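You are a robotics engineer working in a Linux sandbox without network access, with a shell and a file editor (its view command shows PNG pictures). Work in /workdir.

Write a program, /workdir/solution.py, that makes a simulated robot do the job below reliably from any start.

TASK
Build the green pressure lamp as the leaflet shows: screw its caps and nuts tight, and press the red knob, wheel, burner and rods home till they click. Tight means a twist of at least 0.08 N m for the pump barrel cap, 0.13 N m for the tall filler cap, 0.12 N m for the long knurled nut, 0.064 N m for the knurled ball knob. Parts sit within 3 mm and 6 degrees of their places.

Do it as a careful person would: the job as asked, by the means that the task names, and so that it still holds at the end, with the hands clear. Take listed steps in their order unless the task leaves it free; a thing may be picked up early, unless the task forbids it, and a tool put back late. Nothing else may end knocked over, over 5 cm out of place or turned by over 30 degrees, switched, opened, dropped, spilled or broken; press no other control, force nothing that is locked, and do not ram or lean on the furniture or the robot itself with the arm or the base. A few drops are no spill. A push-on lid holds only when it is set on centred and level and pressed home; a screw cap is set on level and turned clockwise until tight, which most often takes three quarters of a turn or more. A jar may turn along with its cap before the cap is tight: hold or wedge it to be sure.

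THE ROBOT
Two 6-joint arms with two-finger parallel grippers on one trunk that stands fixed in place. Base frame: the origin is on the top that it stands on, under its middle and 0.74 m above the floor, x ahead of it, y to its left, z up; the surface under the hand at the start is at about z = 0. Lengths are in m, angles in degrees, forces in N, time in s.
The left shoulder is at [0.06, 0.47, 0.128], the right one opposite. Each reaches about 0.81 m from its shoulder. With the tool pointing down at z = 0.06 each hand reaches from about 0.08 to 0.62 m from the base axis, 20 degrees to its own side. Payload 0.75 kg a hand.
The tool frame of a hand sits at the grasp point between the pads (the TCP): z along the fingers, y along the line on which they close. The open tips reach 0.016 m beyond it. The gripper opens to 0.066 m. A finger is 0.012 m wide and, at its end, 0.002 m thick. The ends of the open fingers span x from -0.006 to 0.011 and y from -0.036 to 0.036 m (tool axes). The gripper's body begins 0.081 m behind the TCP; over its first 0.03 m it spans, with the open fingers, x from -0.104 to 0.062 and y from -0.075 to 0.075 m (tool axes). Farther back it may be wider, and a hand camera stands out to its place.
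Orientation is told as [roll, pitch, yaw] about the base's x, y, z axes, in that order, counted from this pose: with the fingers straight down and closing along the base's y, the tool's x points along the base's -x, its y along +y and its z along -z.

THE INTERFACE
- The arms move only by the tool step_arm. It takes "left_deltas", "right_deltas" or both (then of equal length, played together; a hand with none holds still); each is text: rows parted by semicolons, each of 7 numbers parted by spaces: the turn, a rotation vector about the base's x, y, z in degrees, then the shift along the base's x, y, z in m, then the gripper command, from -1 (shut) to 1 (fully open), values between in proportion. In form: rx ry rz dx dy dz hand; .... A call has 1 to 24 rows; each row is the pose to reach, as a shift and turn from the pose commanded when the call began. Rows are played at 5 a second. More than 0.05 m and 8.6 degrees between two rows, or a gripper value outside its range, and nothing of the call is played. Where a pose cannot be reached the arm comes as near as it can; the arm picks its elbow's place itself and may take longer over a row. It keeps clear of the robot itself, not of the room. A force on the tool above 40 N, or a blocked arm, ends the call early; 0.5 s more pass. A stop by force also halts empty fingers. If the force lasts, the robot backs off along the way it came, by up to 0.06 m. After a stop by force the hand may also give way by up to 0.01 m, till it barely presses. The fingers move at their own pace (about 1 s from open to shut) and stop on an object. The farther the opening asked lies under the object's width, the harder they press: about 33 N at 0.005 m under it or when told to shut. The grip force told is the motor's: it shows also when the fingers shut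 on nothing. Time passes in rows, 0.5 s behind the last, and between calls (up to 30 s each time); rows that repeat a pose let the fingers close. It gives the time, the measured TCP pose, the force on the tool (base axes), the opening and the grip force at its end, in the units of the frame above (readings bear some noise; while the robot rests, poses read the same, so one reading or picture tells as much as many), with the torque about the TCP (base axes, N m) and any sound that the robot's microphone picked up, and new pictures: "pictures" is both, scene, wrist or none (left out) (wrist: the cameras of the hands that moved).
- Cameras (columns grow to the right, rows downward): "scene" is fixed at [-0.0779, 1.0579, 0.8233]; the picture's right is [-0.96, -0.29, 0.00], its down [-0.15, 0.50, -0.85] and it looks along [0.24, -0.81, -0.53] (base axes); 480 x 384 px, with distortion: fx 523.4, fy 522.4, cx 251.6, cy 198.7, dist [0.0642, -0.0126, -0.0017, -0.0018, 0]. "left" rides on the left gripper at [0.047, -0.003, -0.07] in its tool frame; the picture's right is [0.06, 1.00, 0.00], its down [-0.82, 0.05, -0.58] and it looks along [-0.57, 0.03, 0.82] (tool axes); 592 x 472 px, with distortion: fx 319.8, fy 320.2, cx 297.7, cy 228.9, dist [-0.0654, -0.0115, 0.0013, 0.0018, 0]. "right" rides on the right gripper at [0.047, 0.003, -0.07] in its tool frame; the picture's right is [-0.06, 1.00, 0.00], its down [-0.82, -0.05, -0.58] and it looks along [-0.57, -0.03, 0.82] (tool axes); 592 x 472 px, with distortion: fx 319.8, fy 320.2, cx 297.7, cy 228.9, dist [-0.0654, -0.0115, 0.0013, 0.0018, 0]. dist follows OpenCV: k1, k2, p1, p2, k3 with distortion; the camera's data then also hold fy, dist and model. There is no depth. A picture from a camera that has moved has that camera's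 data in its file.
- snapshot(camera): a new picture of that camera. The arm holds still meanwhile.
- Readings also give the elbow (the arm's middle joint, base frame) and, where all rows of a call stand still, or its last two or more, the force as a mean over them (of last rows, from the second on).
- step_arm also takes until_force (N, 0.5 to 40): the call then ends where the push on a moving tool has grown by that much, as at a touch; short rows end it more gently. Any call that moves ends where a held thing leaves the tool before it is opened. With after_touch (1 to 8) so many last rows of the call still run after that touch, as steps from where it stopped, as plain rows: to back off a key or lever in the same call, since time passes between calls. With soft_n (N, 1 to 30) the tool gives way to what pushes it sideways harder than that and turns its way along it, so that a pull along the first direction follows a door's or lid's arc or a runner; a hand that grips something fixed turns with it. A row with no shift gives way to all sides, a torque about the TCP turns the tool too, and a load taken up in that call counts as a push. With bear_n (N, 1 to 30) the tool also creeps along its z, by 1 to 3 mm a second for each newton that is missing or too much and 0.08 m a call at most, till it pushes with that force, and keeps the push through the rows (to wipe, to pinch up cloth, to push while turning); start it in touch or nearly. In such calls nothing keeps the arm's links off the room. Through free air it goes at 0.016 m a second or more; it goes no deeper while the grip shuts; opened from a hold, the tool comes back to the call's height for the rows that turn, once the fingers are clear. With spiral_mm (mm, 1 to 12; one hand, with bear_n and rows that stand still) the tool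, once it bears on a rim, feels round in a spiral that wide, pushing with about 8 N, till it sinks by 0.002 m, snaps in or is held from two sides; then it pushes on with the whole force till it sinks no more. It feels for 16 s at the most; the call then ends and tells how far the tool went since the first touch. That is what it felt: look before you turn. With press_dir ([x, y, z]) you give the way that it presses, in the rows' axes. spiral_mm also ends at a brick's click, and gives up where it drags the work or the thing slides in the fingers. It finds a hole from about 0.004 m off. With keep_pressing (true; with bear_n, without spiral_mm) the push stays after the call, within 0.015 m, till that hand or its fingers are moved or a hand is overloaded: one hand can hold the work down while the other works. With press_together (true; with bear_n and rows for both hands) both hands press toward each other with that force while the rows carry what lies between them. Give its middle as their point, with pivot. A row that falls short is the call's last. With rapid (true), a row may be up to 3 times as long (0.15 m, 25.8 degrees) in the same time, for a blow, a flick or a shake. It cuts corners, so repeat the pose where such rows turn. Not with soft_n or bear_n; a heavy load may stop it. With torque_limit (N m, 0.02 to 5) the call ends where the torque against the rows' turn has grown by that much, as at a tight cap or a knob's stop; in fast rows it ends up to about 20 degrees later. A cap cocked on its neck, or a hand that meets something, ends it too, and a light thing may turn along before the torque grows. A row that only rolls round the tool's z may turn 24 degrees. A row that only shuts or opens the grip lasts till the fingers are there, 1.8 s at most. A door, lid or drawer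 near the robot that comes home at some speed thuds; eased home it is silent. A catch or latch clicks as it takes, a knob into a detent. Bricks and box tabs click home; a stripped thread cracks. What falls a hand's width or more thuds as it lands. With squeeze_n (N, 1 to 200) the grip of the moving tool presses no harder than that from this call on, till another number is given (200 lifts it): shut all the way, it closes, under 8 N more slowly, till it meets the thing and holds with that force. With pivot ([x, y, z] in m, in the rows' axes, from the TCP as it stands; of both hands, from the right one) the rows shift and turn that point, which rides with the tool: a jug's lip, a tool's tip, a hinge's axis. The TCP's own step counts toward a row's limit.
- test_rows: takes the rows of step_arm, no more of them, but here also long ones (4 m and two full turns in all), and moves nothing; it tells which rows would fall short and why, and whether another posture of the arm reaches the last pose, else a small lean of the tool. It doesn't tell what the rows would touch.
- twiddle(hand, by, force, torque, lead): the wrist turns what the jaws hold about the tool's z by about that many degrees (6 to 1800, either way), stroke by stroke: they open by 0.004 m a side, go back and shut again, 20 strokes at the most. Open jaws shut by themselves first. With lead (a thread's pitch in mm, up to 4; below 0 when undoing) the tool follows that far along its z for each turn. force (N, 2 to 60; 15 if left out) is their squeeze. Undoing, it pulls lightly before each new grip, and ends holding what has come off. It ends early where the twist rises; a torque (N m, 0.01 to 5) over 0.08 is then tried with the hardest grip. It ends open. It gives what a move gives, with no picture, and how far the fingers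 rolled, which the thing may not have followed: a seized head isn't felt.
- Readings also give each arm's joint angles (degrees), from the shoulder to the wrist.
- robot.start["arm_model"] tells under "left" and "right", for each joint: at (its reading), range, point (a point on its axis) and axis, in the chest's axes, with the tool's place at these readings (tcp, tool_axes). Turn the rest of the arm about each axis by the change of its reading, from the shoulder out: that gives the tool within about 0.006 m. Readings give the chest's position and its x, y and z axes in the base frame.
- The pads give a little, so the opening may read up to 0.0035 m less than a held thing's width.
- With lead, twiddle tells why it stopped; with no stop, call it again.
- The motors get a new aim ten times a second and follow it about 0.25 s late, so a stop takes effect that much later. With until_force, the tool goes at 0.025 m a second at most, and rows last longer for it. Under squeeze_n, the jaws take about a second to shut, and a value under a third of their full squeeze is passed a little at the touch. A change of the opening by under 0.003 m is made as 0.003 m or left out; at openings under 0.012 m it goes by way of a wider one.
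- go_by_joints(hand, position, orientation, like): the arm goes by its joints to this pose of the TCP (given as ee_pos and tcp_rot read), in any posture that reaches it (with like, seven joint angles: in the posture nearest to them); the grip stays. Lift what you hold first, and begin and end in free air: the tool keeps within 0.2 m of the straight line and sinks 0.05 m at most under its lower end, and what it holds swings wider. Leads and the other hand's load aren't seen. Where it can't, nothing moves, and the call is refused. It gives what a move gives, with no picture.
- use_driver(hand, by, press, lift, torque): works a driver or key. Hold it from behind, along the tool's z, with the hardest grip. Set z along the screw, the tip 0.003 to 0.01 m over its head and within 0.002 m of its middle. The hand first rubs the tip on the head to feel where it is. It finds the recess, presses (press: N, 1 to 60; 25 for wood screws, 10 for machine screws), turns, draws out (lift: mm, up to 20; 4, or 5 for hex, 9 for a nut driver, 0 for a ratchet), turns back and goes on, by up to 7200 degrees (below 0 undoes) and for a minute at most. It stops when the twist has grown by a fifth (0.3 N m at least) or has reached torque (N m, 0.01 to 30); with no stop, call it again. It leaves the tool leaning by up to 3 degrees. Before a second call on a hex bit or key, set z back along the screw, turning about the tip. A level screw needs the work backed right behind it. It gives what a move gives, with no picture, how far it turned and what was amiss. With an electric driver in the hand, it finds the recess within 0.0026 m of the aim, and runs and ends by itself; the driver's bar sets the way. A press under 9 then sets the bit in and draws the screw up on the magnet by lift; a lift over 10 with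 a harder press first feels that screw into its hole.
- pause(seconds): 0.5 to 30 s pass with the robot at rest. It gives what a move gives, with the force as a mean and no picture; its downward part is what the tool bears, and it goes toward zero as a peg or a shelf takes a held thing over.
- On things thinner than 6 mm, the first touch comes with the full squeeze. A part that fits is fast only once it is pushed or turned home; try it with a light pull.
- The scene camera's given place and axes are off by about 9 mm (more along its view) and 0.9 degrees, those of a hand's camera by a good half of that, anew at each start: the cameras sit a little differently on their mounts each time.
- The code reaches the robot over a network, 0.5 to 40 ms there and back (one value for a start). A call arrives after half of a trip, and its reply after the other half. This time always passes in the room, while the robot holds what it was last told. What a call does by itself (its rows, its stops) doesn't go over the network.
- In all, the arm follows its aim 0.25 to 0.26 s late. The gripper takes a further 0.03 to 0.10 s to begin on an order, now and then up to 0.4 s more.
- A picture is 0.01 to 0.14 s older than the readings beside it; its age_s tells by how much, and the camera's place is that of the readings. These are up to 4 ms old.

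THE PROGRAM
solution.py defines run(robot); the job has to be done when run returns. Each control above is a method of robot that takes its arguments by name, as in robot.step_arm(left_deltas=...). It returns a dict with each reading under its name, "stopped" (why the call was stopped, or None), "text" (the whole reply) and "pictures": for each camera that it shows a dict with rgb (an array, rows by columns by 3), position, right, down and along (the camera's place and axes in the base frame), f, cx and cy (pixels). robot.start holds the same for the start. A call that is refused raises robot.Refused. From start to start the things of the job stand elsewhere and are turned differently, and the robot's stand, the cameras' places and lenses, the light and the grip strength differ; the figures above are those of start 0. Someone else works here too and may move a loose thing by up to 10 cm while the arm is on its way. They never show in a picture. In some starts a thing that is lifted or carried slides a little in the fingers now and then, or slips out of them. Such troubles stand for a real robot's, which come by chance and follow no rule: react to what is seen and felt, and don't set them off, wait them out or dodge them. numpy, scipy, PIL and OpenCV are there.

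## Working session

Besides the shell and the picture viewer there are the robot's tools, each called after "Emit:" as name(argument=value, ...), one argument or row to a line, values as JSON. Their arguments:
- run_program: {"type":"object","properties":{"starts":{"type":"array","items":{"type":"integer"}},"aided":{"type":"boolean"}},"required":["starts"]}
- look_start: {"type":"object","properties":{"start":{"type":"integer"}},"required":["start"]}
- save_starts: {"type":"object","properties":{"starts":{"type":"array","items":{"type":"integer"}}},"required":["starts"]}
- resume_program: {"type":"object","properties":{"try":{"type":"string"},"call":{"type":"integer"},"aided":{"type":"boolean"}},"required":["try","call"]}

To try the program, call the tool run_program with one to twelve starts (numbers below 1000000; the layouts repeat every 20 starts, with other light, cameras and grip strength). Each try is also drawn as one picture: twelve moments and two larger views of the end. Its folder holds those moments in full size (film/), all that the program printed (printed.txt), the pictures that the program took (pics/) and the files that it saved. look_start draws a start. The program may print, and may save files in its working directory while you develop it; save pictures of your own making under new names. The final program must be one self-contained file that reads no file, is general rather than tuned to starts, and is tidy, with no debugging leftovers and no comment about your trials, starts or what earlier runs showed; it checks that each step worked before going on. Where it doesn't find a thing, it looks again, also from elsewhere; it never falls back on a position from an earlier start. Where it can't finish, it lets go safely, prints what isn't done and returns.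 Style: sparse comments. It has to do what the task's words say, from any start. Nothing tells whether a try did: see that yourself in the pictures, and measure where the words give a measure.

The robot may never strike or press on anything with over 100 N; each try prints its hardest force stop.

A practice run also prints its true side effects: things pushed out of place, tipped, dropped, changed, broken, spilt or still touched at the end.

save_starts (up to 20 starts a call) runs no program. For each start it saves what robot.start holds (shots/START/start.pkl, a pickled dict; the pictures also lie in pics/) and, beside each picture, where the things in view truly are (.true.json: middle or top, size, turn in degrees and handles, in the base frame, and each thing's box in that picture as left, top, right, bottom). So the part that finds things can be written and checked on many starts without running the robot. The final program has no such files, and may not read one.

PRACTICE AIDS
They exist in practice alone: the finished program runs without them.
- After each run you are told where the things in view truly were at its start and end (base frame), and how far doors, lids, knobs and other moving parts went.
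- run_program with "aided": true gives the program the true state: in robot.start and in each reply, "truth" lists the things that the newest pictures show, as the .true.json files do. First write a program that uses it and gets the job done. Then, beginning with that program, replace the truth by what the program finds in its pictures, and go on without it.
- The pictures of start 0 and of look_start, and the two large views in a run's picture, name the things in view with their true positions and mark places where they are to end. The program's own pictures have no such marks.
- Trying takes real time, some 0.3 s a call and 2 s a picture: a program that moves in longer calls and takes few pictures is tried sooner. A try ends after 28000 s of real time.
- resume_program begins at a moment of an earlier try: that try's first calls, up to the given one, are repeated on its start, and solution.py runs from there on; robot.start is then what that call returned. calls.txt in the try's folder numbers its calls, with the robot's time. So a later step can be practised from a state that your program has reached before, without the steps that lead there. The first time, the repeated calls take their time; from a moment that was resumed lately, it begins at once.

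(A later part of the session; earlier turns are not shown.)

Emit:
run_program(
  starts=[140,141,144,145,146,147,148,149,150,152,153,157],
  aided=true,
)

```text
start 140: the program ran to its end; ended at 2364 s after 2350 calls; force stops 0; side effects: none; picture: runs/021_start140/film.png
truly, at the start (base frame, m): leather-cupped plunger middle [0.3, -0.345, 0.045], turned -90.0 degrees; fuel strainer middle [0.265, -0.359, 0.023], turned 176.0 degrees; perforated collar middle [0.229, 0.117, 0.035], turned 16.0 degrees; burner plate middle [0.42, 0.145, 0.029], turned -90.0 degrees; brass heat baffle middle [0.255, 0.232, 0.027], turned -90.0 degrees; straight generator middle [0.3, -0.285, 0.057], turned -90.0 degrees; clean glass globe middle [0.43, -0.2, 0.062], turned -90.0 degrees; frame top ring middle [0.42, 0.3, 0.027], turned -90.0 degrees; green enamel hood middle [0.471, -0.37, 0.039], turned 122.0 degrees; pump barrel cap middle [0.263, -0.3, 0.019], turned 107.0 degrees; red pump knob middle [0.356, -0.407, 0.02], turned 177.0 degrees; tall filler cap middle [0.207, -0.263, 0.023], turned -112.0 degrees; black valve handwheel middle [0.225, -0.415, 0.019], turned -90.0 degrees; long knurled nut middle [0.154, -0.115, 0.011], turned -84.0 degrees; twin-mantle burner middle [0.324, -0.168, 0.032], turned -130.0 degrees; frame rod middle [0.215, 0.31, 0.059], turned -90.0 degrees
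truly, at the end (base frame, m): perforated collar middle [0.314, -0.025, 0.099], turned 96.0 degrees; burner plate middle [0.314, -0.025, 0.128], turned -86.0 degrees; brass heat baffle middle [0.313, -0.025, 0.13], turned -87.0 degrees; straight generator middle [0.286, -0.026, 0.169], turned -116.0 degrees; clean glass globe middle [0.314, -0.024, 0.175], turned -129.0 degrees; frame top ring middle [0.314, -0.026, 0.215], turned 94.0 degrees; green enamel hood middle [0.313, -0.024, 0.244], turned 108.0 degrees; pump barrel cap middle [0.317, -0.082, 0.087], turned -173.0 degrees; red pump knob middle [0.317, -0.083, 0.106], turned 62.0 degrees; tall filler cap middle [0.309, 0.033, 0.092], turned 150.0 degrees; black valve handwheel middle [0.255, -0.028, 0.095], turned -103.0 degrees; long knurled nut middle [0.286, -0.026, 0.142], turned -135.0 degrees; twin-mantle burner middle [0.3, -0.026, 0.204], turned -86.0 degrees; frame rod middle [0.268, 0.014, 0.172], turned -55.0 degrees; frame rod middle [0.352, 0.02, 0.172], turned -25.0 degrees; frame rod middle [0.275, -0.07, 0.172], turned 18.0 degrees
filler cap: the filler cap is not where it was

start 141: the program ran to its end; ended at 2667 s after 2784 calls; force stops 0; side effects: none; picture: runs/021_start141/film.png
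truly, at the start (base frame, m): leather-cupped plunger middle [0.35, -0.345, 0.045], turned -90.0 degrees; fuel strainer middle [0.35, -0.405, 0.025], turned -90.0 degrees; perforated collar middle [0.305, 0.125, 0.035], turned -90.0 degrees; burner plate middle [0.47, 0.145, 0.029], turned -90.0 degrees; brass heat baffle middle [0.305, 0.232, 0.027], turned -90.0 degrees; straight generator middle [0.35, -0.285, 0.057], turned -90.0 degrees; clean glass globe middle [0.473, -0.206, 0.062], turned -166.0 degrees; frame top ring middle [0.47, 0.3, 0.027], turned -90.0 degrees; green enamel hood middle [0.471, -0.414, 0.039], turned 93.0 degrees; pump barrel cap middle [0.275, -0.313, 0.019], turned -90.0 degrees; red pump knob middle [0.421, -0.319, 0.02], turned 91.0 degrees; tall filler cap middle [0.275, -0.262, 0.023], turned -90.0 degrees; black valve handwheel middle [0.275, -0.415, 0.019], turned -90.0 degrees; long knurled nut middle [0.179, -0.156, 0.01], turned 109.0 degrees; twin-mantle burner middle [0.342, -0.2, 0.094], turned -90.0 degrees; frame rod middle [0.265, 0.31, 0.059], turned -90.0 degrees
truly, at the end (base frame, m): perforated collar middle [0.355, -0.031, 0.099], turned -27.0 degrees; burner plate middle [0.354, -0.03, 0.128], turned -86.0 degrees; brass heat baffle middle [0.354, -0.03, 0.13], turned -88.0 degrees; straight generator middle [0.327, -0.032, 0.169], turned -116.0 degrees; clean glass globe middle [0.355, -0.029, 0.175], turned 147.0 degrees; frame top ring middle [0.354, -0.031, 0.215], turned -176.0 degrees; green enamel hood middle [0.355, -0.029, 0.244], turned -129.0 degrees; pump barrel cap middle [0.358, -0.088, 0.087], turned -177.0 degrees; red pump knob middle [0.358, -0.088, 0.106], turned 81.0 degrees; tall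 filler cap middle [0.35, 0.028, 0.092], turned -36.0 degrees; black valve handwheel middle [0.296, -0.034, 0.095], turned 138.0 degrees; long knurled nut middle [0.327, -0.032, 0.142], turned 178.0 degrees; twin-mantle burner middle [0.341, -0.031, 0.204], turned -88.0 degrees; frame rod middle [0.309, 0.009, 0.172], turned -27.0 degrees; frame rod middle [0.393, 0.015, 0.172], turned -27.0 degrees; frame rod middle [0.315, -0.075, 0.172], turned 33.0 degrees
nut: the nut is not where it was

start 144: the program ran to its end; ended at 2394 s after 2428 calls; force stops 0; side effects: none; picture: runs/021_start144/film.png
truly, at the start (base frame, m): leather-cupped plunger middle [0.35, -0.395, 0.045], turned -90.0 degrees; fuel strainer middle [0.382, -0.301, 0.023], turned 48.0 degrees; burner plate middle [0.47, 0.095, 0.029], turned -90.0 degrees; brass heat baffle middle [0.305, 0.182, 0.027], turned -90.0 degrees; straight generator middle [0.35, -0.335, 0.057], turned -90.0 degrees; clean glass globe middle [0.48, -0.25, 0.062], turned -90.0 degrees; frame top ring middle [0.47, 0.25, 0.027], turned -90.0 degrees; green enamel hood middle [0.5, -0.405, 0.039], turned -94.0 degrees; pump barrel cap middle [0.275, -0.363, 0.019], turned -90.0 degrees; red pump knob middle [0.275, -0.414, 0.02], turned -90.0 degrees; tall filler cap middle [0.311, -0.308, 0.023], turned -176.0 degrees; black valve handwheel middle [0.275, -0.465, 0.019], turned -90.0 degrees; long knurled nut middle [0.241, -0.114, 0.022], turned 142.0 degrees; twin-mantle burner middle [0.359, -0.215, 0.034], turned 115.0 degrees; frame rod middle [0.265, 0.26, 0.059], turned -90.0 degrees; frame rod middle [0.298, 0.305, 0.059], turned -90.0 degrees
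truly, at the end (base frame, m): perforated collar middle [0.359, -0.078, 0.099], turned 176.0 degrees; burner plate middle [0.36, -0.079, 0.128], turned -90.0 degrees; brass heat baffle middle [0.359, -0.079, 0.13], turned -90.0 degrees; clean glass globe middle [0.361, -0.079, 0.175], turned -162.0 degrees; frame top ring middle [0.36, -0.079, 0.215], turned -1.0 degrees; green enamel hood middle [0.36, -0.079, 0.244], turned 27.0 degrees; pump barrel cap middle [0.359, -0.137, 0.087], turned -163.0 degrees; red pump knob middle [0.359, -0.137, 0.106], turned -150.0 degrees; tall filler cap middle [0.361, -0.021, 0.092], turned -53.0 degrees; black valve handwheel middle [0.302, -0.078, 0.095], turned 160.0 degrees; long knurled nut middle [0.333, -0.078, 0.142], turned -114.0 degrees; twin-mantle burner middle [0.346, -0.078, 0.204], turned -93.0 degrees; frame rod middle [0.319, -0.037, 0.172], turned -31.0 degrees; frame rod middle [0.403, -0.038, 0.172], turned -32.0 degrees; frame rod middle [0.318, -0.121, 0.172], turned 5.0 degrees; frame rod middle [0.402, -0.122, 0.172], turned -46.0 degrees

start 145: the program ran to its end; ended at 2371 s after 2387 calls; force stops 0; side effects: none; picture: runs/021_start145/film.png
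truly, at the start (base frame, m): leather-cupped plunger middle [0.3, -0.345, 0.045], turned -90.0 degrees; fuel strainer middle [0.312, -0.43, 0.023], turned 78.0 degrees; perforated collar middle [0.255, 0.125, 0.035], turned -90.0 degrees; burner plate middle [0.42, 0.145, 0.029], turned -90.0 degrees; brass heat baffle middle [0.255, 0.232, 0.027], turned -90.0 degrees; straight generator middle [0.3, -0.285, 0.057], turned -90.0 degrees; clean glass globe middle [0.457, -0.1, 0.062], turned 100.0 degrees; frame top ring middle [0.42, 0.3, 0.027], turned -90.0 degrees; green enamel hood middle [0.461, -0.369, 0.039], turned 62.0 degrees; pump barrel cap middle [0.218, -0.362, 0.019], turned -145.0 degrees; red pump knob middle [0.266, -0.354, 0.02], turned -35.0 degrees; tall filler cap middle [0.225, -0.262, 0.023], turned -90.0 degrees; black valve handwheel middle [0.225, -0.415, 0.019], turned -90.0 degrees; long knurled nut middle [0.125, -0.139, 0.011], turned 122.0 degrees; twin-mantle burner middle [0.331, -0.164, 0.032], turned 54.0 degrees; frame rod middle [0.215, 0.31, 0.059], turned -90.0 degrees
truly, at the end (base frame, m): perforated collar middle [0.305, -0.03, 0.099], turned -14.0 degrees; burner plate middle [0.305, -0.03, 0.128], turned -89.0 degrees; brass heat baffle middle [0.305, -0.03, 0.13], turned -92.0 degrees; straight generator middle [0.278, -0.029, 0.169], turned -120.0 degrees; clean glass globe middle [0.307, -0.03, 0.175], turned 56.0 degrees; frame top ring middle [0.306, -0.03, 0.215], turned 91.0 degrees; green enamel hood middle [0.306, -0.03, 0.244], turned 46.0 degrees; pump barrel cap middle [0.305, -0.087, 0.087], turned 139.0 degrees; red pump knob middle [0.305, -0.087, 0.106], turned -127.0 degrees; tall filler cap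 middle [0.305, 0.029, 0.092], turned 142.0 degrees; black valve handwheel middle [0.247, -0.029, 0.095], turned -60.0 degrees; long knurled nut middle [0.278, -0.029, 0.142], turned -92.0 degrees; twin-mantle burner middle [0.292, -0.029, 0.204], turned -93.0 degrees; frame rod middle [0.263, 0.012, 0.172], turned -16.0 degrees; frame rod middle [0.347, 0.013, 0.172], turned -29.0 degrees; frame rod middle [0.264, -0.072, 0.172], turned 29.0 degrees
nut: the right arm finds no clear way

start 146: the program ran to its end; ended at 3027 s after 3113 calls; force stops 0; side effects: none; picture: runs/021_start146/film.png
truly, at the start (base frame, m): leather-cupped plunger middle [0.35, -0.345, 0.045], turned -90.0 degrees; fuel strainer middle [0.316, -0.334, 0.023], turned -81.0 degrees; perforated collar middle [0.26, 0.127, 0.035], turned 24.0 degrees; burner plate middle [0.47, 0.145, 0.029], turned -90.0 degrees; brass heat baffle middle [0.305, 0.232, 0.027], turned -90.0 degrees; straight generator middle [0.35, -0.285, 0.057], turned -90.0 degrees; clean glass globe middle [0.504, -0.192, 0.062], turned 9.0 degrees; frame top ring middle [0.47, 0.3, 0.027], turned -90.0 degrees; green enamel hood middle [0.47, -0.355, 0.039], turned -90.0 degrees; pump barrel cap middle [0.275, -0.313, 0.019], turned -90.0 degrees; red pump knob middle [0.275, -0.364, 0.02], turned -90.0 degrees; tall filler cap middle [0.275, -0.262, 0.023], turned -90.0 degrees; black valve handwheel middle [0.286, -0.418, 0.019], turned -123.0 degrees; long knurled nut middle [0.176, -0.284, 0.011], turned -22.0 degrees; twin-mantle burner middle [0.31, -0.201, 0.032], turned -175.0 degrees; frame rod middle [0.265, 0.31, 0.059], turned -90.0 degrees
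truly, at the end (base frame, m): perforated collar middle [0.358, -0.03, 0.099], turned 88.0 degrees; burner plate middle [0.358, -0.03, 0.128], turned -96.0 degrees; brass heat baffle middle [0.357, -0.03, 0.13], turned -96.0 degrees; straight generator middle [0.331, -0.027, 0.169], turned -138.0 degrees; clean glass globe middle [0.358, -0.03, 0.175], turned 80.0 degrees; frame top ring middle [0.359, -0.031, 0.215], turned 174.0 degrees; green enamel hood middle [0.357, -0.03, 0.244], turned -124.0 degrees; pump barrel cap middle [0.352, -0.087, 0.087], turned -142.0 degrees; red pump knob middle [0.352, -0.087, 0.106], turned -135.0 degrees; tall filler cap middle [0.364, 0.028, 0.092], turned -147.0 degrees; black valve handwheel middle [0.3, -0.023, 0.095], turned 36.0 degrees; long knurled nut middle [0.331, -0.027, 0.142], turned 165.0 degrees; twin-mantle burner middle [0.345, -0.028, 0.204], turned -97.0 degrees; frame rod middle [0.321, 0.016, 0.172], turned -36.0 degrees; frame rod middle [0.404, 0.008, 0.172], turned -21.0 degrees; frame rod middle [0.312, -0.067, 0.172], turned -6.0 degrees
nut: the nut is not where it was
nut: the nut is not tight
nut: the nut is not tight
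nut: the nut is not tight
nut: the nut is not tight

start 147: the program ran to its end; ended at 2210 s after 2262 calls; force stops 0; side effects: none; picture: runs/021_start147/film.png
truly, at the start (base frame, m): leather-cupped plunger middle [0.3, -0.395, 0.045], turned -90.0 degrees; fuel strainer middle [0.268, -0.303, 0.023], turned 150.0 degrees; perforated collar middle [0.184, 0.071, 0.035], turned 162.0 degrees; burner plate middle [0.42, 0.095, 0.029], turned -90.0 degrees; brass heat baffle middle [0.255, 0.182, 0.027], turned -90.0 degrees; straight generator middle [0.3, -0.335, 0.057], turned -90.0 degrees; clean glass globe middle [0.456, -0.154, 0.062], turned 176.0 degrees; frame top ring middle [0.42, 0.25, 0.027], turned -90.0 degrees; green enamel hood middle [0.42, -0.405, 0.039], turned -90.0 degrees; pump barrel cap middle [0.257, -0.368, 0.019], turned -110.0 degrees; red pump knob middle [0.225, -0.414, 0.02], turned -90.0 degrees; tall filler cap middle [0.225, -0.312, 0.023], turned -90.0 degrees; black valve handwheel middle [0.225, -0.465, 0.019], turned -90.0 degrees; long knurled nut middle [0.123, -0.217, 0.011], turned 88.0 degrees; twin-mantle burner middle [0.3, -0.226, 0.033], turned 109.0 degrees; frame rod middle [0.215, 0.26, 0.059], turned -90.0 degrees
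truly, at the end (base frame, m): perforated collar middle [0.306, -0.078, 0.099], turned 143.0 degrees; burner plate middle [0.307, -0.079, 0.128], turned -85.0 degrees; brass heat baffle middle [0.307, -0.079, 0.13], turned -85.0 degrees; clean glass globe middle [0.306, -0.08, 0.175], turned 125.0 degrees; frame top ring middle [0.306, -0.08, 0.215], turned -175.0 degrees; green enamel hood middle [0.306, -0.079, 0.244], turned -113.0 degrees; pump barrel cap middle [0.311, -0.137, 0.087], turned -103.0 degrees; red pump knob middle [0.311, -0.137, 0.106], turned -176.0 degrees; tall filler cap middle [0.302, -0.021, 0.092], turned 115.0 degrees; black valve handwheel middle [0.249, -0.084, 0.095], turned -72.0 degrees; long knurled nut middle [0.279, -0.081, 0.142], turned -165.0 degrees; twin-mantle burner middle [0.293, -0.08, 0.204], turned -87.0 degrees; frame rod middle [0.261, -0.041, 0.172], turned -55.0 degrees; frame rod middle [0.345, -0.033, 0.172], turned -26.0 degrees; frame rod middle [0.269, -0.125, 0.172], turned 3.0 degrees; frame rod middle [0.352, -0.117, 0.172], turned -25.0 degrees

start 148: the program ran to its end; ended at 2345 s after 2346 calls; force stops 0; side effects: none; picture: runs/021_start148/film.png
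truly, at the start (base frame, m): leather-cupped plunger middle [0.3, -0.345, 0.045], turned -90.0 degrees; fuel strainer middle [0.275, -0.421, 0.023], turned 33.0 degrees; perforated collar middle [0.255, 0.125, 0.035], turned -90.0 degrees; burner plate middle [0.42, 0.145, 0.029], turned -90.0 degrees; brass heat baffle middle [0.255, 0.232, 0.027], turned -90.0 degrees; straight generator middle [0.3, -0.285, 0.057], turned -90.0 degrees; clean glass globe middle [0.412, -0.188, 0.062], turned 102.0 degrees; frame top ring middle [0.42, 0.3, 0.027], turned -90.0 degrees; green enamel hood middle [0.445, -0.379, 0.039], turned -155.0 degrees; pump barrel cap middle [0.264, -0.362, 0.019], turned 2.0 degrees; red pump knob middle [0.244, -0.313, 0.02], turned 135.0 degrees; tall filler cap middle [0.225, -0.262, 0.023], turned -90.0 degrees; black valve handwheel middle [0.225, -0.415, 0.019], turned -90.0 degrees; long knurled nut middle [0.196, -0.208, 0.022], turned -170.0 degrees; twin-mantle burner middle [0.292, -0.2, 0.094], turned -90.0 degrees; frame rod middle [0.215, 0.31, 0.059], turned -90.0 degrees
truly, at the end (base frame, m): perforated collar middle [0.31, -0.035, 0.099], turned -12.0 degrees; burner plate middle [0.311, -0.033, 0.128], turned -104.0 degrees; brass heat baffle middle [0.31, -0.034, 0.13], turned -105.0 degrees; clean glass globe middle [0.312, -0.034, 0.175], turned 45.0 degrees; frame top ring middle [0.311, -0.034, 0.215], turned 166.0 degrees; green enamel hood middle [0.311, -0.034, 0.244], turned 174.0 degrees; pump barrel cap middle [0.297, -0.09, 0.087], turned -103.0 degrees; red pump knob middle [0.297, -0.09, 0.106], turned 77.0 degrees; tall filler cap middle [0.324, 0.023, 0.092], turned -25.0 degrees; black valve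 handwheel middle [0.254, -0.02, 0.095], turned -58.0 degrees; long knurled nut middle [0.284, -0.027, 0.142], turned -159.0 degrees; twin-mantle burner middle [0.297, -0.03, 0.204], turned -105.0 degrees; frame rod middle [0.28, 0.017, 0.172], turned -15.0 degrees; frame rod middle [0.362, -0.003, 0.172], turned -44.0 degrees; frame rod middle [0.26, -0.064, 0.172], turned -12.0 degrees; frame rod middle [0.342, -0.084, 0.172], turned -60.0 degrees

start 149: the program ran to its end; ended at 2419 s after 2425 calls; force stops 0; side effects: none; picture: runs/021_start149/film.png
truly, at the start (base frame, m): leather-cupped plunger middle [0.3, -0.345, 0.045], turned -90.0 degrees; fuel strainer middle [0.236, -0.368, 0.023], turned 166.0 degrees; perforated collar middle [0.255, 0.125, 0.035], turned -90.0 degrees; burner plate middle [0.42, 0.145, 0.029], turned -90.0 degrees; brass heat baffle middle [0.255, 0.232, 0.027], turned -90.0 degrees; straight generator middle [0.3, -0.285, 0.057], turned -90.0 degrees; clean glass globe middle [0.4, -0.204, 0.062], turned 178.0 degrees; frame top ring middle [0.42, 0.3, 0.027], turned -90.0 degrees; green enamel hood middle [0.463, -0.368, 0.039], turned 67.0 degrees; pump barrel cap middle [0.225, -0.313, 0.019], turned -90.0 degrees; red pump knob middle [0.266, -0.31, 0.02], turned 107.0 degrees; tall filler cap middle [0.343, -0.3, 0.023], turned -153.0 degrees; black valve handwheel middle [0.225, -0.415, 0.019], turned -90.0 degrees; long knurled nut middle [0.132, -0.097, 0.011], turned 46.0 degrees; twin-mantle burner middle [0.283, -0.215, 0.032], turned -115.0 degrees; frame rod middle [0.215, 0.31, 0.059], turned -90.0 degrees
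truly, at the end (base frame, m): perforated collar middle [0.306, -0.03, 0.099], turned -13.0 degrees; burner plate middle [0.305, -0.031, 0.128], turned -107.0 degrees; brass heat baffle middle [0.305, -0.03, 0.13], turned -107.0 degrees; clean glass globe middle [0.306, -0.031, 0.175], turned 155.0 degrees; frame top ring middle [0.305, -0.032, 0.215], turned 163.0 degrees; green enamel hood middle [0.305, -0.031, 0.244], turned 49.0 degrees; pump barrel cap middle [0.289, -0.086, 0.087], turned -166.0 degrees; red pump knob middle [0.289, -0.086, 0.106], turned 47.0 degrees; tall filler cap middle [0.32, 0.026, 0.092], turned -12.0 degrees; black valve handwheel middle [0.249, -0.014, 0.095], turned -116.0 degrees; long knurled nut middle [0.279, -0.023, 0.142], turned 27.0 degrees; twin-mantle burner middle [0.292, -0.026, 0.204], turned -108.0 degrees; frame rod middle [0.276, 0.022, 0.172], turned -48.0 degrees; frame rod middle [0.357, -0.002, 0.172], turned -31.0 degrees; frame rod middle [0.252, -0.059, 0.172], turned -15.0 degrees; frame rod middle [0.333, -0.083, 0.172], turned -67.0 degrees

start 150: the program ran to its end; ended at 2300 s after 2343 calls; force stops 0; side effects: none; picture: runs/021_start150/film.png
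truly, at the start (base frame, m): leather-cupped plunger middle [0.3, -0.345, 0.045], turned -90.0 degrees; fuel strainer middle [0.268, -0.391, 0.023], turned 115.0 degrees; perforated collar middle [0.265, 0.135, 0.035], turned -179.0 degrees; burner plate middle [0.42, 0.145, 0.029], turned -90.0 degrees; brass heat baffle middle [0.255, 0.232, 0.027], turned -90.0 degrees; straight generator middle [0.3, -0.285, 0.057], turned -90.0 degrees; clean glass globe middle [0.456, -0.151, 0.062], turned -84.0 degrees; frame top ring middle [0.42, 0.3, 0.027], turned -90.0 degrees; green enamel hood middle [0.404, -0.409, 0.039], turned 96.0 degrees; pump barrel cap middle [0.225, -0.313, 0.019], turned -90.0 degrees; red pump knob middle [0.225, -0.364, 0.02], turned -90.0 degrees; tall filler cap middle [0.405, -0.286, 0.023], turned -43.0 degrees; black valve handwheel middle [0.225, -0.415, 0.019], turned -90.0 degrees; long knurled nut middle [0.147, -0.199, 0.011], turned -26.0 degrees; twin-mantle burner middle [0.264, -0.196, 0.032], turned -158.0 degrees; frame rod middle [0.215, 0.31, 0.059], turned -90.0 degrees
truly, at the end (base frame, m): perforated collar middle [0.307, -0.031, 0.099], turned -91.0 degrees; burner plate middle [0.307, -0.031, 0.128], turned -92.0 degrees; brass heat baffle middle [0.307, -0.03, 0.13], turned -94.0 degrees; straight generator middle [0.28, -0.029, 0.169], turned -153.0 degrees; clean glass globe middle [0.308, -0.031, 0.175], turned -129.0 degrees; frame top ring middle [0.306, -0.031, 0.215], turned 87.0 degrees; green enamel hood middle [0.308, -0.031, 0.244], turned 80.0 degrees; pump barrel cap middle [0.304, -0.088, 0.087], turned -121.0 degrees; red pump knob middle [0.304, -0.088, 0.106], turned -134.0 degrees; black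 valve handwheel middle [0.249, -0.028, 0.095], turned -57.0 degrees; long knurled nut middle [0.28, -0.029, 0.142], turned -74.0 degrees; twin-mantle burner middle [0.293, -0.029, 0.204], turned -95.0 degrees; frame rod middle [0.266, 0.013, 0.172], turned -47.0 degrees; frame rod middle [0.35, 0.009, 0.172], turned -17.0 degrees; frame rod middle [0.263, -0.071, 0.172], turned -2.0 degrees; frame rod middle [0.347, -0.075, 0.172], turned -2.0 degrees

start 152: the program ran to its end; ended at 2356 s after 2382 calls; force stops 0; side effects: none; picture: runs/021_start152/film.png
truly, at the start (base frame, m): leather-cupped plunger middle [0.3, -0.345, 0.045], turned -90.0 degrees; fuel strainer middle [0.284, -0.38, 0.023], turned -129.0 degrees; perforated collar middle [0.298, 0.119, 0.035], turned 86.0 degrees; burner plate middle [0.42, 0.145, 0.029], turned -90.0 degrees; brass heat baffle middle [0.255, 0.232, 0.027], turned -90.0 degrees; straight generator middle [0.3, -0.285, 0.057], turned -90.0 degrees; clean glass globe middle [0.433, -0.218, 0.062], turned -78.0 degrees; frame top ring middle [0.42, 0.3, 0.027], turned -90.0 degrees; green enamel hood middle [0.413, -0.389, 0.039], turned 127.0 degrees; pump barrel cap middle [0.225, -0.313, 0.019], turned -90.0 degrees; red pump knob middle [0.265, -0.295, 0.02], turned -99.0 degrees; tall filler cap middle [0.225, -0.262, 0.023], turned -90.0 degrees; black valve handwheel middle [0.211, -0.394, 0.019], turned -6.0 degrees; long knurled nut middle [0.181, -0.124, 0.022], turned 69.0 degrees; twin-mantle burner middle [0.288, -0.181, 0.032], turned 103.0 degrees; frame rod middle [0.215, 0.31, 0.059], turned -90.0 degrees
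truly, at the end (base frame, m): perforated collar middle [0.303, -0.031, 0.099], turned 144.0 degrees; burner plate middle [0.305, -0.03, 0.128], turned -90.0 degrees; brass heat baffle middle [0.304, -0.03, 0.13], turned -91.0 degrees; straight generator middle [0.277, -0.03, 0.169], turned -116.0 degrees; clean glass globe middle [0.305, -0.031, 0.175], turned -10.0 degrees; frame top ring middle [0.306, -0.03, 0.215], turned 90.0 degrees; green enamel hood middle [0.305, -0.03, 0.244], turned 107.0 degrees; pump barrel cap middle [0.303, -0.088, 0.087], turned -143.0 degrees; red pump knob middle [0.303, -0.088, 0.106], turned 22.0 degrees; tall filler cap middle [0.305, 0.028, 0.092], turned -148.0 degrees; black valve handwheel middle [0.246, -0.029, 0.095], turned -25.0 degrees; long knurled nut middle [0.277, -0.03, 0.142], turned -155.0 degrees; twin-mantle burner middle [0.291, -0.029, 0.204], turned -96.0 degrees; frame rod middle [0.262, 0.012, 0.172], turned -16.0 degrees; frame rod middle [0.347, 0.012, 0.172], turned -29.0 degrees; frame rod middle [0.263, -0.073, 0.172], turned 1.0 degrees
nut: the nut does not go on
nut: the nut is not where it was

start 153: the program ran to its end; ended at 2668 s after 2758 calls; force stops 0; side effects: none; picture: runs/021_start153/film.png
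truly, at the start (base frame, m): leather-cupped plunger middle [0.35, -0.345, 0.045], turned -90.0 degrees; fuel strainer middle [0.35, -0.405, 0.025], turned -90.0 degrees; perforated collar middle [0.268, 0.134, 0.035], turned 80.0 degrees; burner plate middle [0.47, 0.145, 0.029], turned -90.0 degrees; brass heat baffle middle [0.305, 0.232, 0.027], turned -90.0 degrees; straight generator middle [0.35, -0.285, 0.057], turned -90.0 degrees; clean glass globe middle [0.48, -0.2, 0.062], turned -90.0 degrees; frame top ring middle [0.47, 0.3, 0.027], turned -90.0 degrees; green enamel hood middle [0.484, -0.366, 0.039], turned -9.0 degrees; pump barrel cap middle [0.275, -0.313, 0.019], turned -90.0 degrees; red pump knob middle [0.382, -0.274, 0.02], turned 33.0 degrees; tall filler cap middle [0.275, -0.262, 0.023], turned -90.0 degrees; black valve handwheel middle [0.293, -0.419, 0.019], turned -109.0 degrees; long knurled nut middle [0.203, -0.16, 0.01], turned -175.0 degrees; twin-mantle burner middle [0.319, -0.188, 0.032], turned 124.0 degrees; frame rod middle [0.265, 0.31, 0.059], turned -90.0 degrees
truly, at the end (base frame, m): perforated collar middle [0.357, -0.031, 0.099], turned 155.0 degrees; burner plate middle [0.357, -0.031, 0.128], turned -98.0 degrees; brass heat baffle middle [0.356, -0.031, 0.13], turned -100.0 degrees; clean glass globe middle [0.357, -0.032, 0.175], turned -41.0 degrees; frame top ring middle [0.357, -0.033, 0.215], turned 172.0 degrees; green enamel hood middle [0.357, -0.031, 0.244], turned -35.0 degrees; pump barrel cap middle [0.348, -0.088, 0.087], turned -54.0 degrees; red pump knob middle [0.348, -0.088, 0.106], turned -115.0 degrees; tall filler cap middle [0.365, 0.026, 0.092], turned 176.0 degrees; black valve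 handwheel middle [0.299, -0.022, 0.095], turned 89.0 degrees; long knurled nut middle [0.33, -0.027, 0.142], turned 141.0 degrees; twin-mantle burner middle [0.343, -0.028, 0.204], turned -101.0 degrees; frame rod middle [0.321, 0.016, 0.172], turned -23.0 degrees; frame rod middle [0.309, -0.067, 0.172], turned -23.0 degrees; frame rod middle [0.393, -0.079, 0.172], turned -39.0 degrees; knurled ball knob middle [0.357, -0.031, 0.283], turned 22.0 degrees

start 157: the program ran to its end; ended at 2574 s after 2549 calls; force stops 0; side effects: none; picture: runs/021_start157/film.png
truly, at the start (base frame, m): leather-cupped plunger middle [0.3, -0.345, 0.045], turned -90.0 degrees; fuel strainer middle [0.336, -0.322, 0.023], turned -35.0 degrees; perforated collar middle [0.288, 0.131, 0.035], turned 83.0 degrees; burner plate middle [0.42, 0.145, 0.029], turned -90.0 degrees; brass heat baffle middle [0.255, 0.232, 0.027], turned -90.0 degrees; straight generator middle [0.3, -0.285, 0.057], turned -90.0 degrees; clean glass globe middle [0.43, -0.2, 0.062], turned -90.0 degrees; frame top ring middle [0.42, 0.3, 0.027], turned -90.0 degrees; green enamel hood middle [0.461, -0.371, 0.039], turned 43.0 degrees; pump barrel cap middle [0.225, -0.313, 0.019], turned -90.0 degrees; red pump knob middle [0.225, -0.364, 0.02], turned -90.0 degrees; tall filler cap middle [0.225, -0.262, 0.023], turned -90.0 degrees; black valve handwheel middle [0.244, -0.415, 0.019], turned 99.0 degrees; long knurled nut middle [0.158, -0.291, 0.011], turned 135.0 degrees; twin-mantle burner middle [0.292, -0.2, 0.094], turned -90.0 degrees; frame rod middle [0.215, 0.31, 0.059], turned -90.0 degrees
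truly, at the end (base frame, m): perforated collar middle [0.312, -0.026, 0.099], turned 166.0 degrees; burner plate middle [0.311, -0.026, 0.128], turned -94.0 degrees; brass heat baffle middle [0.311, -0.026, 0.13], turned -96.0 degrees; straight generator middle [0.284, -0.023, 0.169], turned -141.0 degrees; clean glass globe middle [0.311, -0.026, 0.175], turned -118.0 degrees; frame top ring middle [0.311, -0.026, 0.215], turned 86.0 degrees; green enamel hood middle [0.311, -0.026, 0.244], turned 23.0 degrees; pump barrel cap middle [0.306, -0.083, 0.087], turned -141.0 degrees; red pump knob middle [0.306, -0.084, 0.106], turned -138.0 degrees; tall filler cap middle [0.317, 0.032, 0.092], turned -121.0 degrees; black valve handwheel middle [0.253, -0.02, 0.095], turned 125.0 degrees; long knurled nut middle [0.284, -0.023, 0.142], turned -107.0 degrees; twin-mantle burner middle [0.298, -0.024, 0.204], turned -96.0 degrees; frame rod middle [0.272, 0.019, 0.172], turned -19.0 degrees; frame rod middle [0.356, 0.012, 0.172], turned -19.0 degrees; frame rod middle [0.266, -0.065, 0.172], turned -4.0 degrees
collar: the collar is not where it was
nut: the fingers do not get round the nut
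```

```bash
cd /workdir/runs; for d in 021_start*; do echo "$d $(grep -c 'RESULT.*True' $d/out.txt) $(grep 'RESULT.*False' $d/out.txt | cut -c1-80) $(grep 'RESULT ball' $d/out.txt | cut -c1-100) $(grep END $d/out.txt)"; done; cat > /tmp/v.py <<'E'
import re,glob,numpy as np
for f in sorted(glob.glob('/workdir/runs/021_start*/out.txt')):
    step=None; out=[]
    for l in open(f):
        m=re.search(r'STEP (.*)',l)
        if m: step=m[1]
        if step!='ball': continue
        m=re.search(r'hold (\w+) cost (\S+) lean (\d+) turn \d+ angle (\d+)',l)
        if m and m[2]!='inf' and m[1]=='right': out.append('[%s/%s]'%(m[3],m[4]))
        m=re.search(r'stroke (True|False) borne (\S+) \((\S+) (\S+) (\S+)\|',l)
        if m: out.append('%.1f:%s'%(float(m[5])-259.5,('%d'%round(100*float(m[2])) if float(m[2]) else '-')))
    out=[o for i,o in enumerate(out) if not (o.endswith(':-') and i+1<len(out) and out[i+1].endswith(':-'))]
    print(f[18:26],' '.join(out))
E
python /tmp/v.py
```

```text
021_start140 20  2346/2352 RESULT ball True 610s (-1.0 -0.3 259.8|1.6 0.9 -104.9) [] 2350/2364 END wall 4238 cpu 208
021_start141 20  2780/2656 RESULT ball True 900s (-0.4 -0.6 259.5|2.0 0.3 -28.9) [] 2784/2667 END wall 4991 cpu 211
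021_start144 20  2424/2383 RESULT ball True 535s (-0.8 -0.3 259.5|-1.5 1.8 -104.5) [] 2428/2394 END wall 4376 cpu 233
021_start145 20  2382/2356 RESULT ball True 568s (-0.8 -0.1 259.6|-0.4 2.2 -90.6) [] 2387/2371 END wall 4216 cpu 211
021_start146 20  3109/3015 RESULT ball True 995s (-0.6 0.2 259.4|-0.0 2.7 -75.3) [] 3113/3027 END wall 5552 cpu 293
021_start147 20  2258/2198 RESULT ball True 458s (-0.7 0.1 259.5|-0.7 1.9 -59.6) [] 2262/2210 END wall 4154 cpu 197
021_start148 20  2341/2330 RESULT ball True 674s (-0.6 -0.6 259.5|-0.3 0.3 -73.6) [] 2346/2345 END wall 4463 cpu 205
021_start149 20  2420/2404 RESULT ball True 665s (-0.2 0.7 259.6|2.2 0.7 -73.3) [] 2425/2419 END wall 4365 cpu 230
021_start150 20  2339/2288 RESULT ball True 605s (-1.1 0.5 259.9|0.8 1.3 -60.8) [] 2343/2300 END wall 4372 cpu 221
021_start152 20  2378/2344 RESULT ball True 568s (-0.9 0.8 259.7|-0.2 1.6 -59.9) [] 2382/2356 END wall 4239 cpu 230
021_start153 20  2754/2656 RESULT ball True 912s (-0.5 0.1 259.5|0.9 1.4 -76.4) [] 2758/2668 END wall 5006 cpu 237
021_start157 20  2545/2562 RESULT ball True 648s (-0.9 0.5 259.7|0.5 0.9 -77.2) [] 2549/2574 END wall 4553 cpu 246
start140 [24/45] 0.9:- 0.8:-1 0.7:3 0.6:2 0.4:3 0.3:4 0.3:3 0.3:13 0.3:15 0.3:21
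start141 [28/30] 1.1:- 1.0:2 0.9:6 0.9:- 0.8:5 0.8:3 0.7:6 0.6:3 0.6:5 0.5:1 0.5:7 0.4:3 0.3:4 0.3:1 0.2:5 0.1:- 0.1:8 0.1:9 0.1:12 0.0:11 0.0:11 0.0:10
start144 [16/45] 0.8:- 0.7:3 0.6:1 0.4:2 0.3:1 0.2:1 0.1:11 0.1:13 0.1:13 0.0:15 0.0:15
start145 [20/45] 0.8:- 0.7:3 0.5:4 0.4:5 0.3:1 0.1:5 0.0:4 0.0:12 0.0:19 0.1:18
start146 [28/30] 1.2:- 1.1:3 1.0:10 1.0:8 0.9:4 0.9:4 0.8:9 0.7:3 0.7:8 0.6:2 0.5:5 0.5:6 0.4:6 0.3:3 0.2:6 0.1:7 0.1:3 0.1:8 0.0:6 0.1:9 0.0:9 0.0:15 0.0:15
start147 [12/60] 0.7:- 0.5:-3 0.4:-1 0.3:-2 0.1:-1 0.0:4 0.0:12 -0.1:17 0.0:15 -0.1:18
start148 [24/45] 0.8:- 0.6:2 0.5:4 0.4:2 0.3:3 0.2:-2 0.1:1 0.0:4 0.0:9 0.0:8 0.0:4 -0.1:5 0.1:7 0.0:10
start149 [20/45] 0.7:- 0.6:2 0.5:1 0.4:4 0.2:2 0.1:4 0.1:2 0.1:8 0.1:10 0.1:11 0.1:9 0.1:6 0.0:5 0.0:7
start150 [20/45] 0.8:- 0.6:3 0.5:- 0.4:4 0.3:8 0.3:8 0.3:4 0.4:7 0.3:8 0.4:13 0.4:13
start152 [20/45] 0.8:- 0.7:3 0.5:1 0.4:6 0.3:1 0.3:12 0.2:16 0.2:18 0.3:16
start153 [28/30] 1.1:- 1.0:8 1.0:3 1.0:7 0.9:5 0.7:3 0.7:9 0.7:7 0.6:4 0.6:6 0.5:-1 0.4:11 0.4:8 0.3:5 0.2:6 0.2:4 0.1:6 0.0:6 0.0:16 0.0:15 0.0:15
start157 [24/45] 0.7:- 0.6:4 0.5:9 0.4:6 0.3:5 0.2:5 0.2:12 0.2:8 0.2:8 0.2:7 0.2:11 0.2:14
```

```bash
cd /workdir/dev; R=021 /tmp/seg 146 nut | grep -E "plan|TROUBLE|stroke|hold|>>|astray|gate|down|inspect|at grasp|RESULT" | cut -c1-210 | head -120
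```

```text
926/888   inspect nut [0.01 0.01] [125. 114.] [-0.73  0.15] best 0.01 lead 0.89 (-197.2 -248.8 10.5|16.9 87.3 -16.9)
930/898   inspect nut [0.01 0.02] [202. 197.] [-0.67  0.1 ] best 0.02 lead 0.77 (-197.4 -248.7 10.3|17.0 87.0 -17.0)
930/898 TROUBLE the nut is not where it was 
946/925   inspect nut [0.69 0.61] [93. 85.] [ 0.8  -0.08] best 0.69 lead 0.87 (-188.3 -166.4 9.5|-103.8 41.7 99.9)
949/927   inspect nut [0.57 0.48] [196. 197.] [ 0.77 -0.29] best 0.57 lead 1.07 (-187.9 -167.5 10.5|-102.9 40.3 101.9)
949/927   plan nut right to board (-69.4 -269.4 22.3|100.8 41.8 -100.8) cost 2.0 = 1.4 + 0.5 lean -90 turn 0>180 [ 35.  -4. 135.   2.  48. -11.] total 6.2
967/950    at grasp (1.0 0.3 2.2|-0.2 -0.3 -0.2)
989/965    gate 0 (-70.2 -269.5 31.0|36.1 -86.2 34.2) off [-0.82 -0.08  2.7 ]
993/968    down (-69.7 -269.7 20.8|36.3 -86.1 34.2) short -1.5 [-6.  -4.9 14.9]
998/972   plan nut right to tank (-27.0 0.0 120.0|0.0 0.0 0.0) cost 5.1 = 2.0 + 3.1 lean -70 turn 0>285 [36. 24. 97. 80. 68. 63.] total 5.1
1013/986    at grasp (0.4 0.1 1.4|-0.5 -0.0 -0.0)
1034/1003    gate 0 (-21.9 2.6 212.6|0.2 0.2 -67.9) off [1.36 0.14 2.05]
1036/1004    down (-24.5 1.8 207.8|-0.3 0.4 -67.8) short 0.3 [2.1 0.1 1.4]
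1055/1016    gate 1 (-23.6 2.9 186.1|0.2 0.4 -68.6) off [-0.23  0.28  1.55]
1058/1018    down (-23.1 2.7 182.2|-0.0 0.6 -68.4) short 0.6 [-1.2  0.   1.9]
1076/1031    gate 2 (-23.2 2.2 143.4|-0.3 0.3 -69.3) off [-0.06 -0.02  2.07]
1083/1036    down (-23.2 3.3 132.6|0.6 0.7 -69.9) short 0.2 [ 6.4  2.6 11.5]
1090/1040   hold left cost 9.1 lean 16 turn 210 angle 60 [-61.7   33.34  54.74   0.65  75.4  -29.08]
1090/1040   hold right cost 3.8 lean 4 turn 308 angle 180 [  56.95   29.06   60.55    2.83   84.26 -129.5 ]
1105/1065    at grasp (-0.7 0.3 1.5|-0.4 0.0 0.1)
1113/1073    stroke False borne 0.00 (-26.8 0.3 119.9|-0.4 1.0 -79.1) tank (3.3 6.3 12.3|-0.1 0.1 6.8) [(74.0, 0.147)]
1125/1085    stroke False borne 0.00 (-26.9 0.2 119.6|-0.6 1.1 -79.2) tank (2.6 4.8 12.3|-0.1 0.1 4.0) [(-105.0, 0.146)]
1136/1098    stroke False borne 0.00 (-26.9 0.3 119.2|-0.7 0.8 -79.1) tank (1.4 4.5 12.3|-0.1 0.1 4.3) [(69.0, 0.145)]
1148/1110    stroke False borne 0.00 (-26.7 -0.3 118.6|-0.8 0.8 -79.1) tank (-0.5 2.0 12.3|-0.1 0.1 -2.1) [(-111.0, 0.145)]
1160/1124    stroke False borne 0.00 (-26.8 -0.5 118.6|-0.6 0.7 -79.1) tank (-1.5 2.1 12.3|-0.1 0.1 -1.8) [(64.0, 0.144)]
1172/1137    stroke False borne 0.00 (-26.8 -0.7 118.2|-0.8 0.5 -79.1) tank (-2.7 1.8 12.3|-0.1 0.1 -1.3) [(-116.0, 0.144)]
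1184/1151    stroke False borne 0.00 (-26.9 -0.6 118.2|-0.4 0.5 -79.1) tank (-4.6 1.0 12.3|-0.1 0.1 0.1) [(66.0, 0.143)]
1196/1164    stroke False borne 0.01 (-27.0 -0.7 117.9|-0.5 0.3 -79.1) tank (-6.1 0.6 12.3|-0.1 0.1 1.1) [(-114.0, 0.142)]
1203/1172    >> step_arm stopped in row 3 (right hand): the torque grew by the amount asked; the commanded pose is now the measured one stopped in row 3 (right hand): the torque grew by the amount asked; the co
1222/1185    stroke False borne 0.19 (-26.4 -0.3 118.2|-0.0 -0.5 -79.3) tank (-6.3 -0.0 12.3|-0.1 0.1 2.4) [(-155.0, 0.142)]
1236/1198    stroke True borne 0.21 (-26.3 -0.1 118.2|0.2 -0.8 -79.3) tank (-6.6 -0.1 12.3|-0.1 0.1 2.1) [(-159.0, 0.142)]
1240/1204 TROUBLE the nut is not tight 
1248/1219   hold left cost 9.2 lean 12 turn 232 angle 105 [-62.8   33.87  53.95   0.81  76.93 -51.78]
1248/1219   hold right cost 4.5 lean 4 turn 240 angle 180 [ 58.94  28.83  61.23   0.04  85.4  -60.64]
1263/1244    at grasp (1.0 0.7 0.5|0.5 -0.4 0.4)
1266/1247    >> step_arm stopped in row 3 (right hand): the torque grew by the amount asked; the commanded pose is now the measured one stopped in row 3 (right hand): the torque grew by the amount asked; the co
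1273/1251    stroke True borne 0.25 (-26.5 -0.3 118.0|-0.2 -0.8 -79.5) tank (-5.7 -0.9 12.3|-0.1 0.1 0.9) [(-175.0, 0.142)]
1277/1255 TROUBLE the nut is not tight 
1279/1259   hold left cost 9.5 lean 12 turn 218 angle 75 [-62.4   34.13  53.51  -0.06  77.08 -36.35]
1279/1259   hold right cost 5.9 lean 4 turn 248 angle 150 [ 58.6   29.55  59.84   0.52  86.72 -68.42]
1295/1277    at grasp (-0.2 0.0 1.5|-0.5 -0.5 -0.0)
1298/1280    >> step_arm stopped in row 3 (right hand): the torque grew by the amount asked; the commanded pose is now the measured one stopped in row 3 (right hand): the torque grew by the amount asked; the co
1307/1285    stroke True borne 0.21 (-26.4 -0.4 118.2|-0.1 -1.0 -79.4) tank (-5.0 1.1 12.3|-0.1 0.1 5.0) [(-178.0, 0.142)]
1311/1290 TROUBLE the nut is not tight 
1319/1302   hold left cost 9.1 lean 12 turn 218 angle 82 [-62.47  34.11  53.51   0.28  77.05 -36.59]
1319/1302   hold right cost 5.9 lean 4 turn 195 angle 180 [ 58.62  29.39  60.15   0.25  86.2  -15.77]
1339/1328    at grasp (1.3 1.1 5.1|-0.7 -0.1 0.2)
1342/1330    >> step_arm stopped in row 2 (right hand): the torque grew by the amount asked; the commanded pose is now the measured one stopped in row 2 (right hand): the torque grew by the amount asked; the co
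1351/1335    stroke True borne 0.22 (-26.7 -0.6 117.5|-0.6 -1.1 -79.4) tank (-4.3 0.2 12.3|-0.1 0.1 2.4) [(179.0, 0.142)]
1355/1341 TROUBLE the nut is not tight 
1357/1344   hold left cost 8.9 lean 12 turn 210 angle 60 [-62.2   33.88  54.24  -0.29  76.25 -28.78]
1357/1344   hold right cost 5.7 lean 8 turn 225 angle 98 [ 58.49  26.35  65.61   0.44  80.37 -45.91]
1373/1363    at grasp (1.4 1.0 3.4|-0.1 0.8 0.0)
1376/1365    >> step_arm stopped in row 2 (right hand): the torque grew by the amount asked; the commanded pose is now the measured one stopped in row 2 (right hand): the torque grew by the amount asked; the co
1392/1376    stroke False borne 0.19 (-26.6 -0.1 116.3|-0.6 -0.9 -79.5) tank (-2.2 -1.8 12.3|-0.1 0.1 -1.8) [(168.0, 0.142)]
1392/1376    astray [1.47 5.1  0.  ]
1410/1391    stroke True borne 0.21 (-26.5 0.2 116.0|-0.4 -1.1 -79.5) tank (-2.0 -2.0 12.3|-0.1 0.1 -2.4) [(168.0, 0.142)]
1414/1395 RESULT nut True 511s (-26.6 0.2 115.9|-0.7 -1.2 -79.5) []
```

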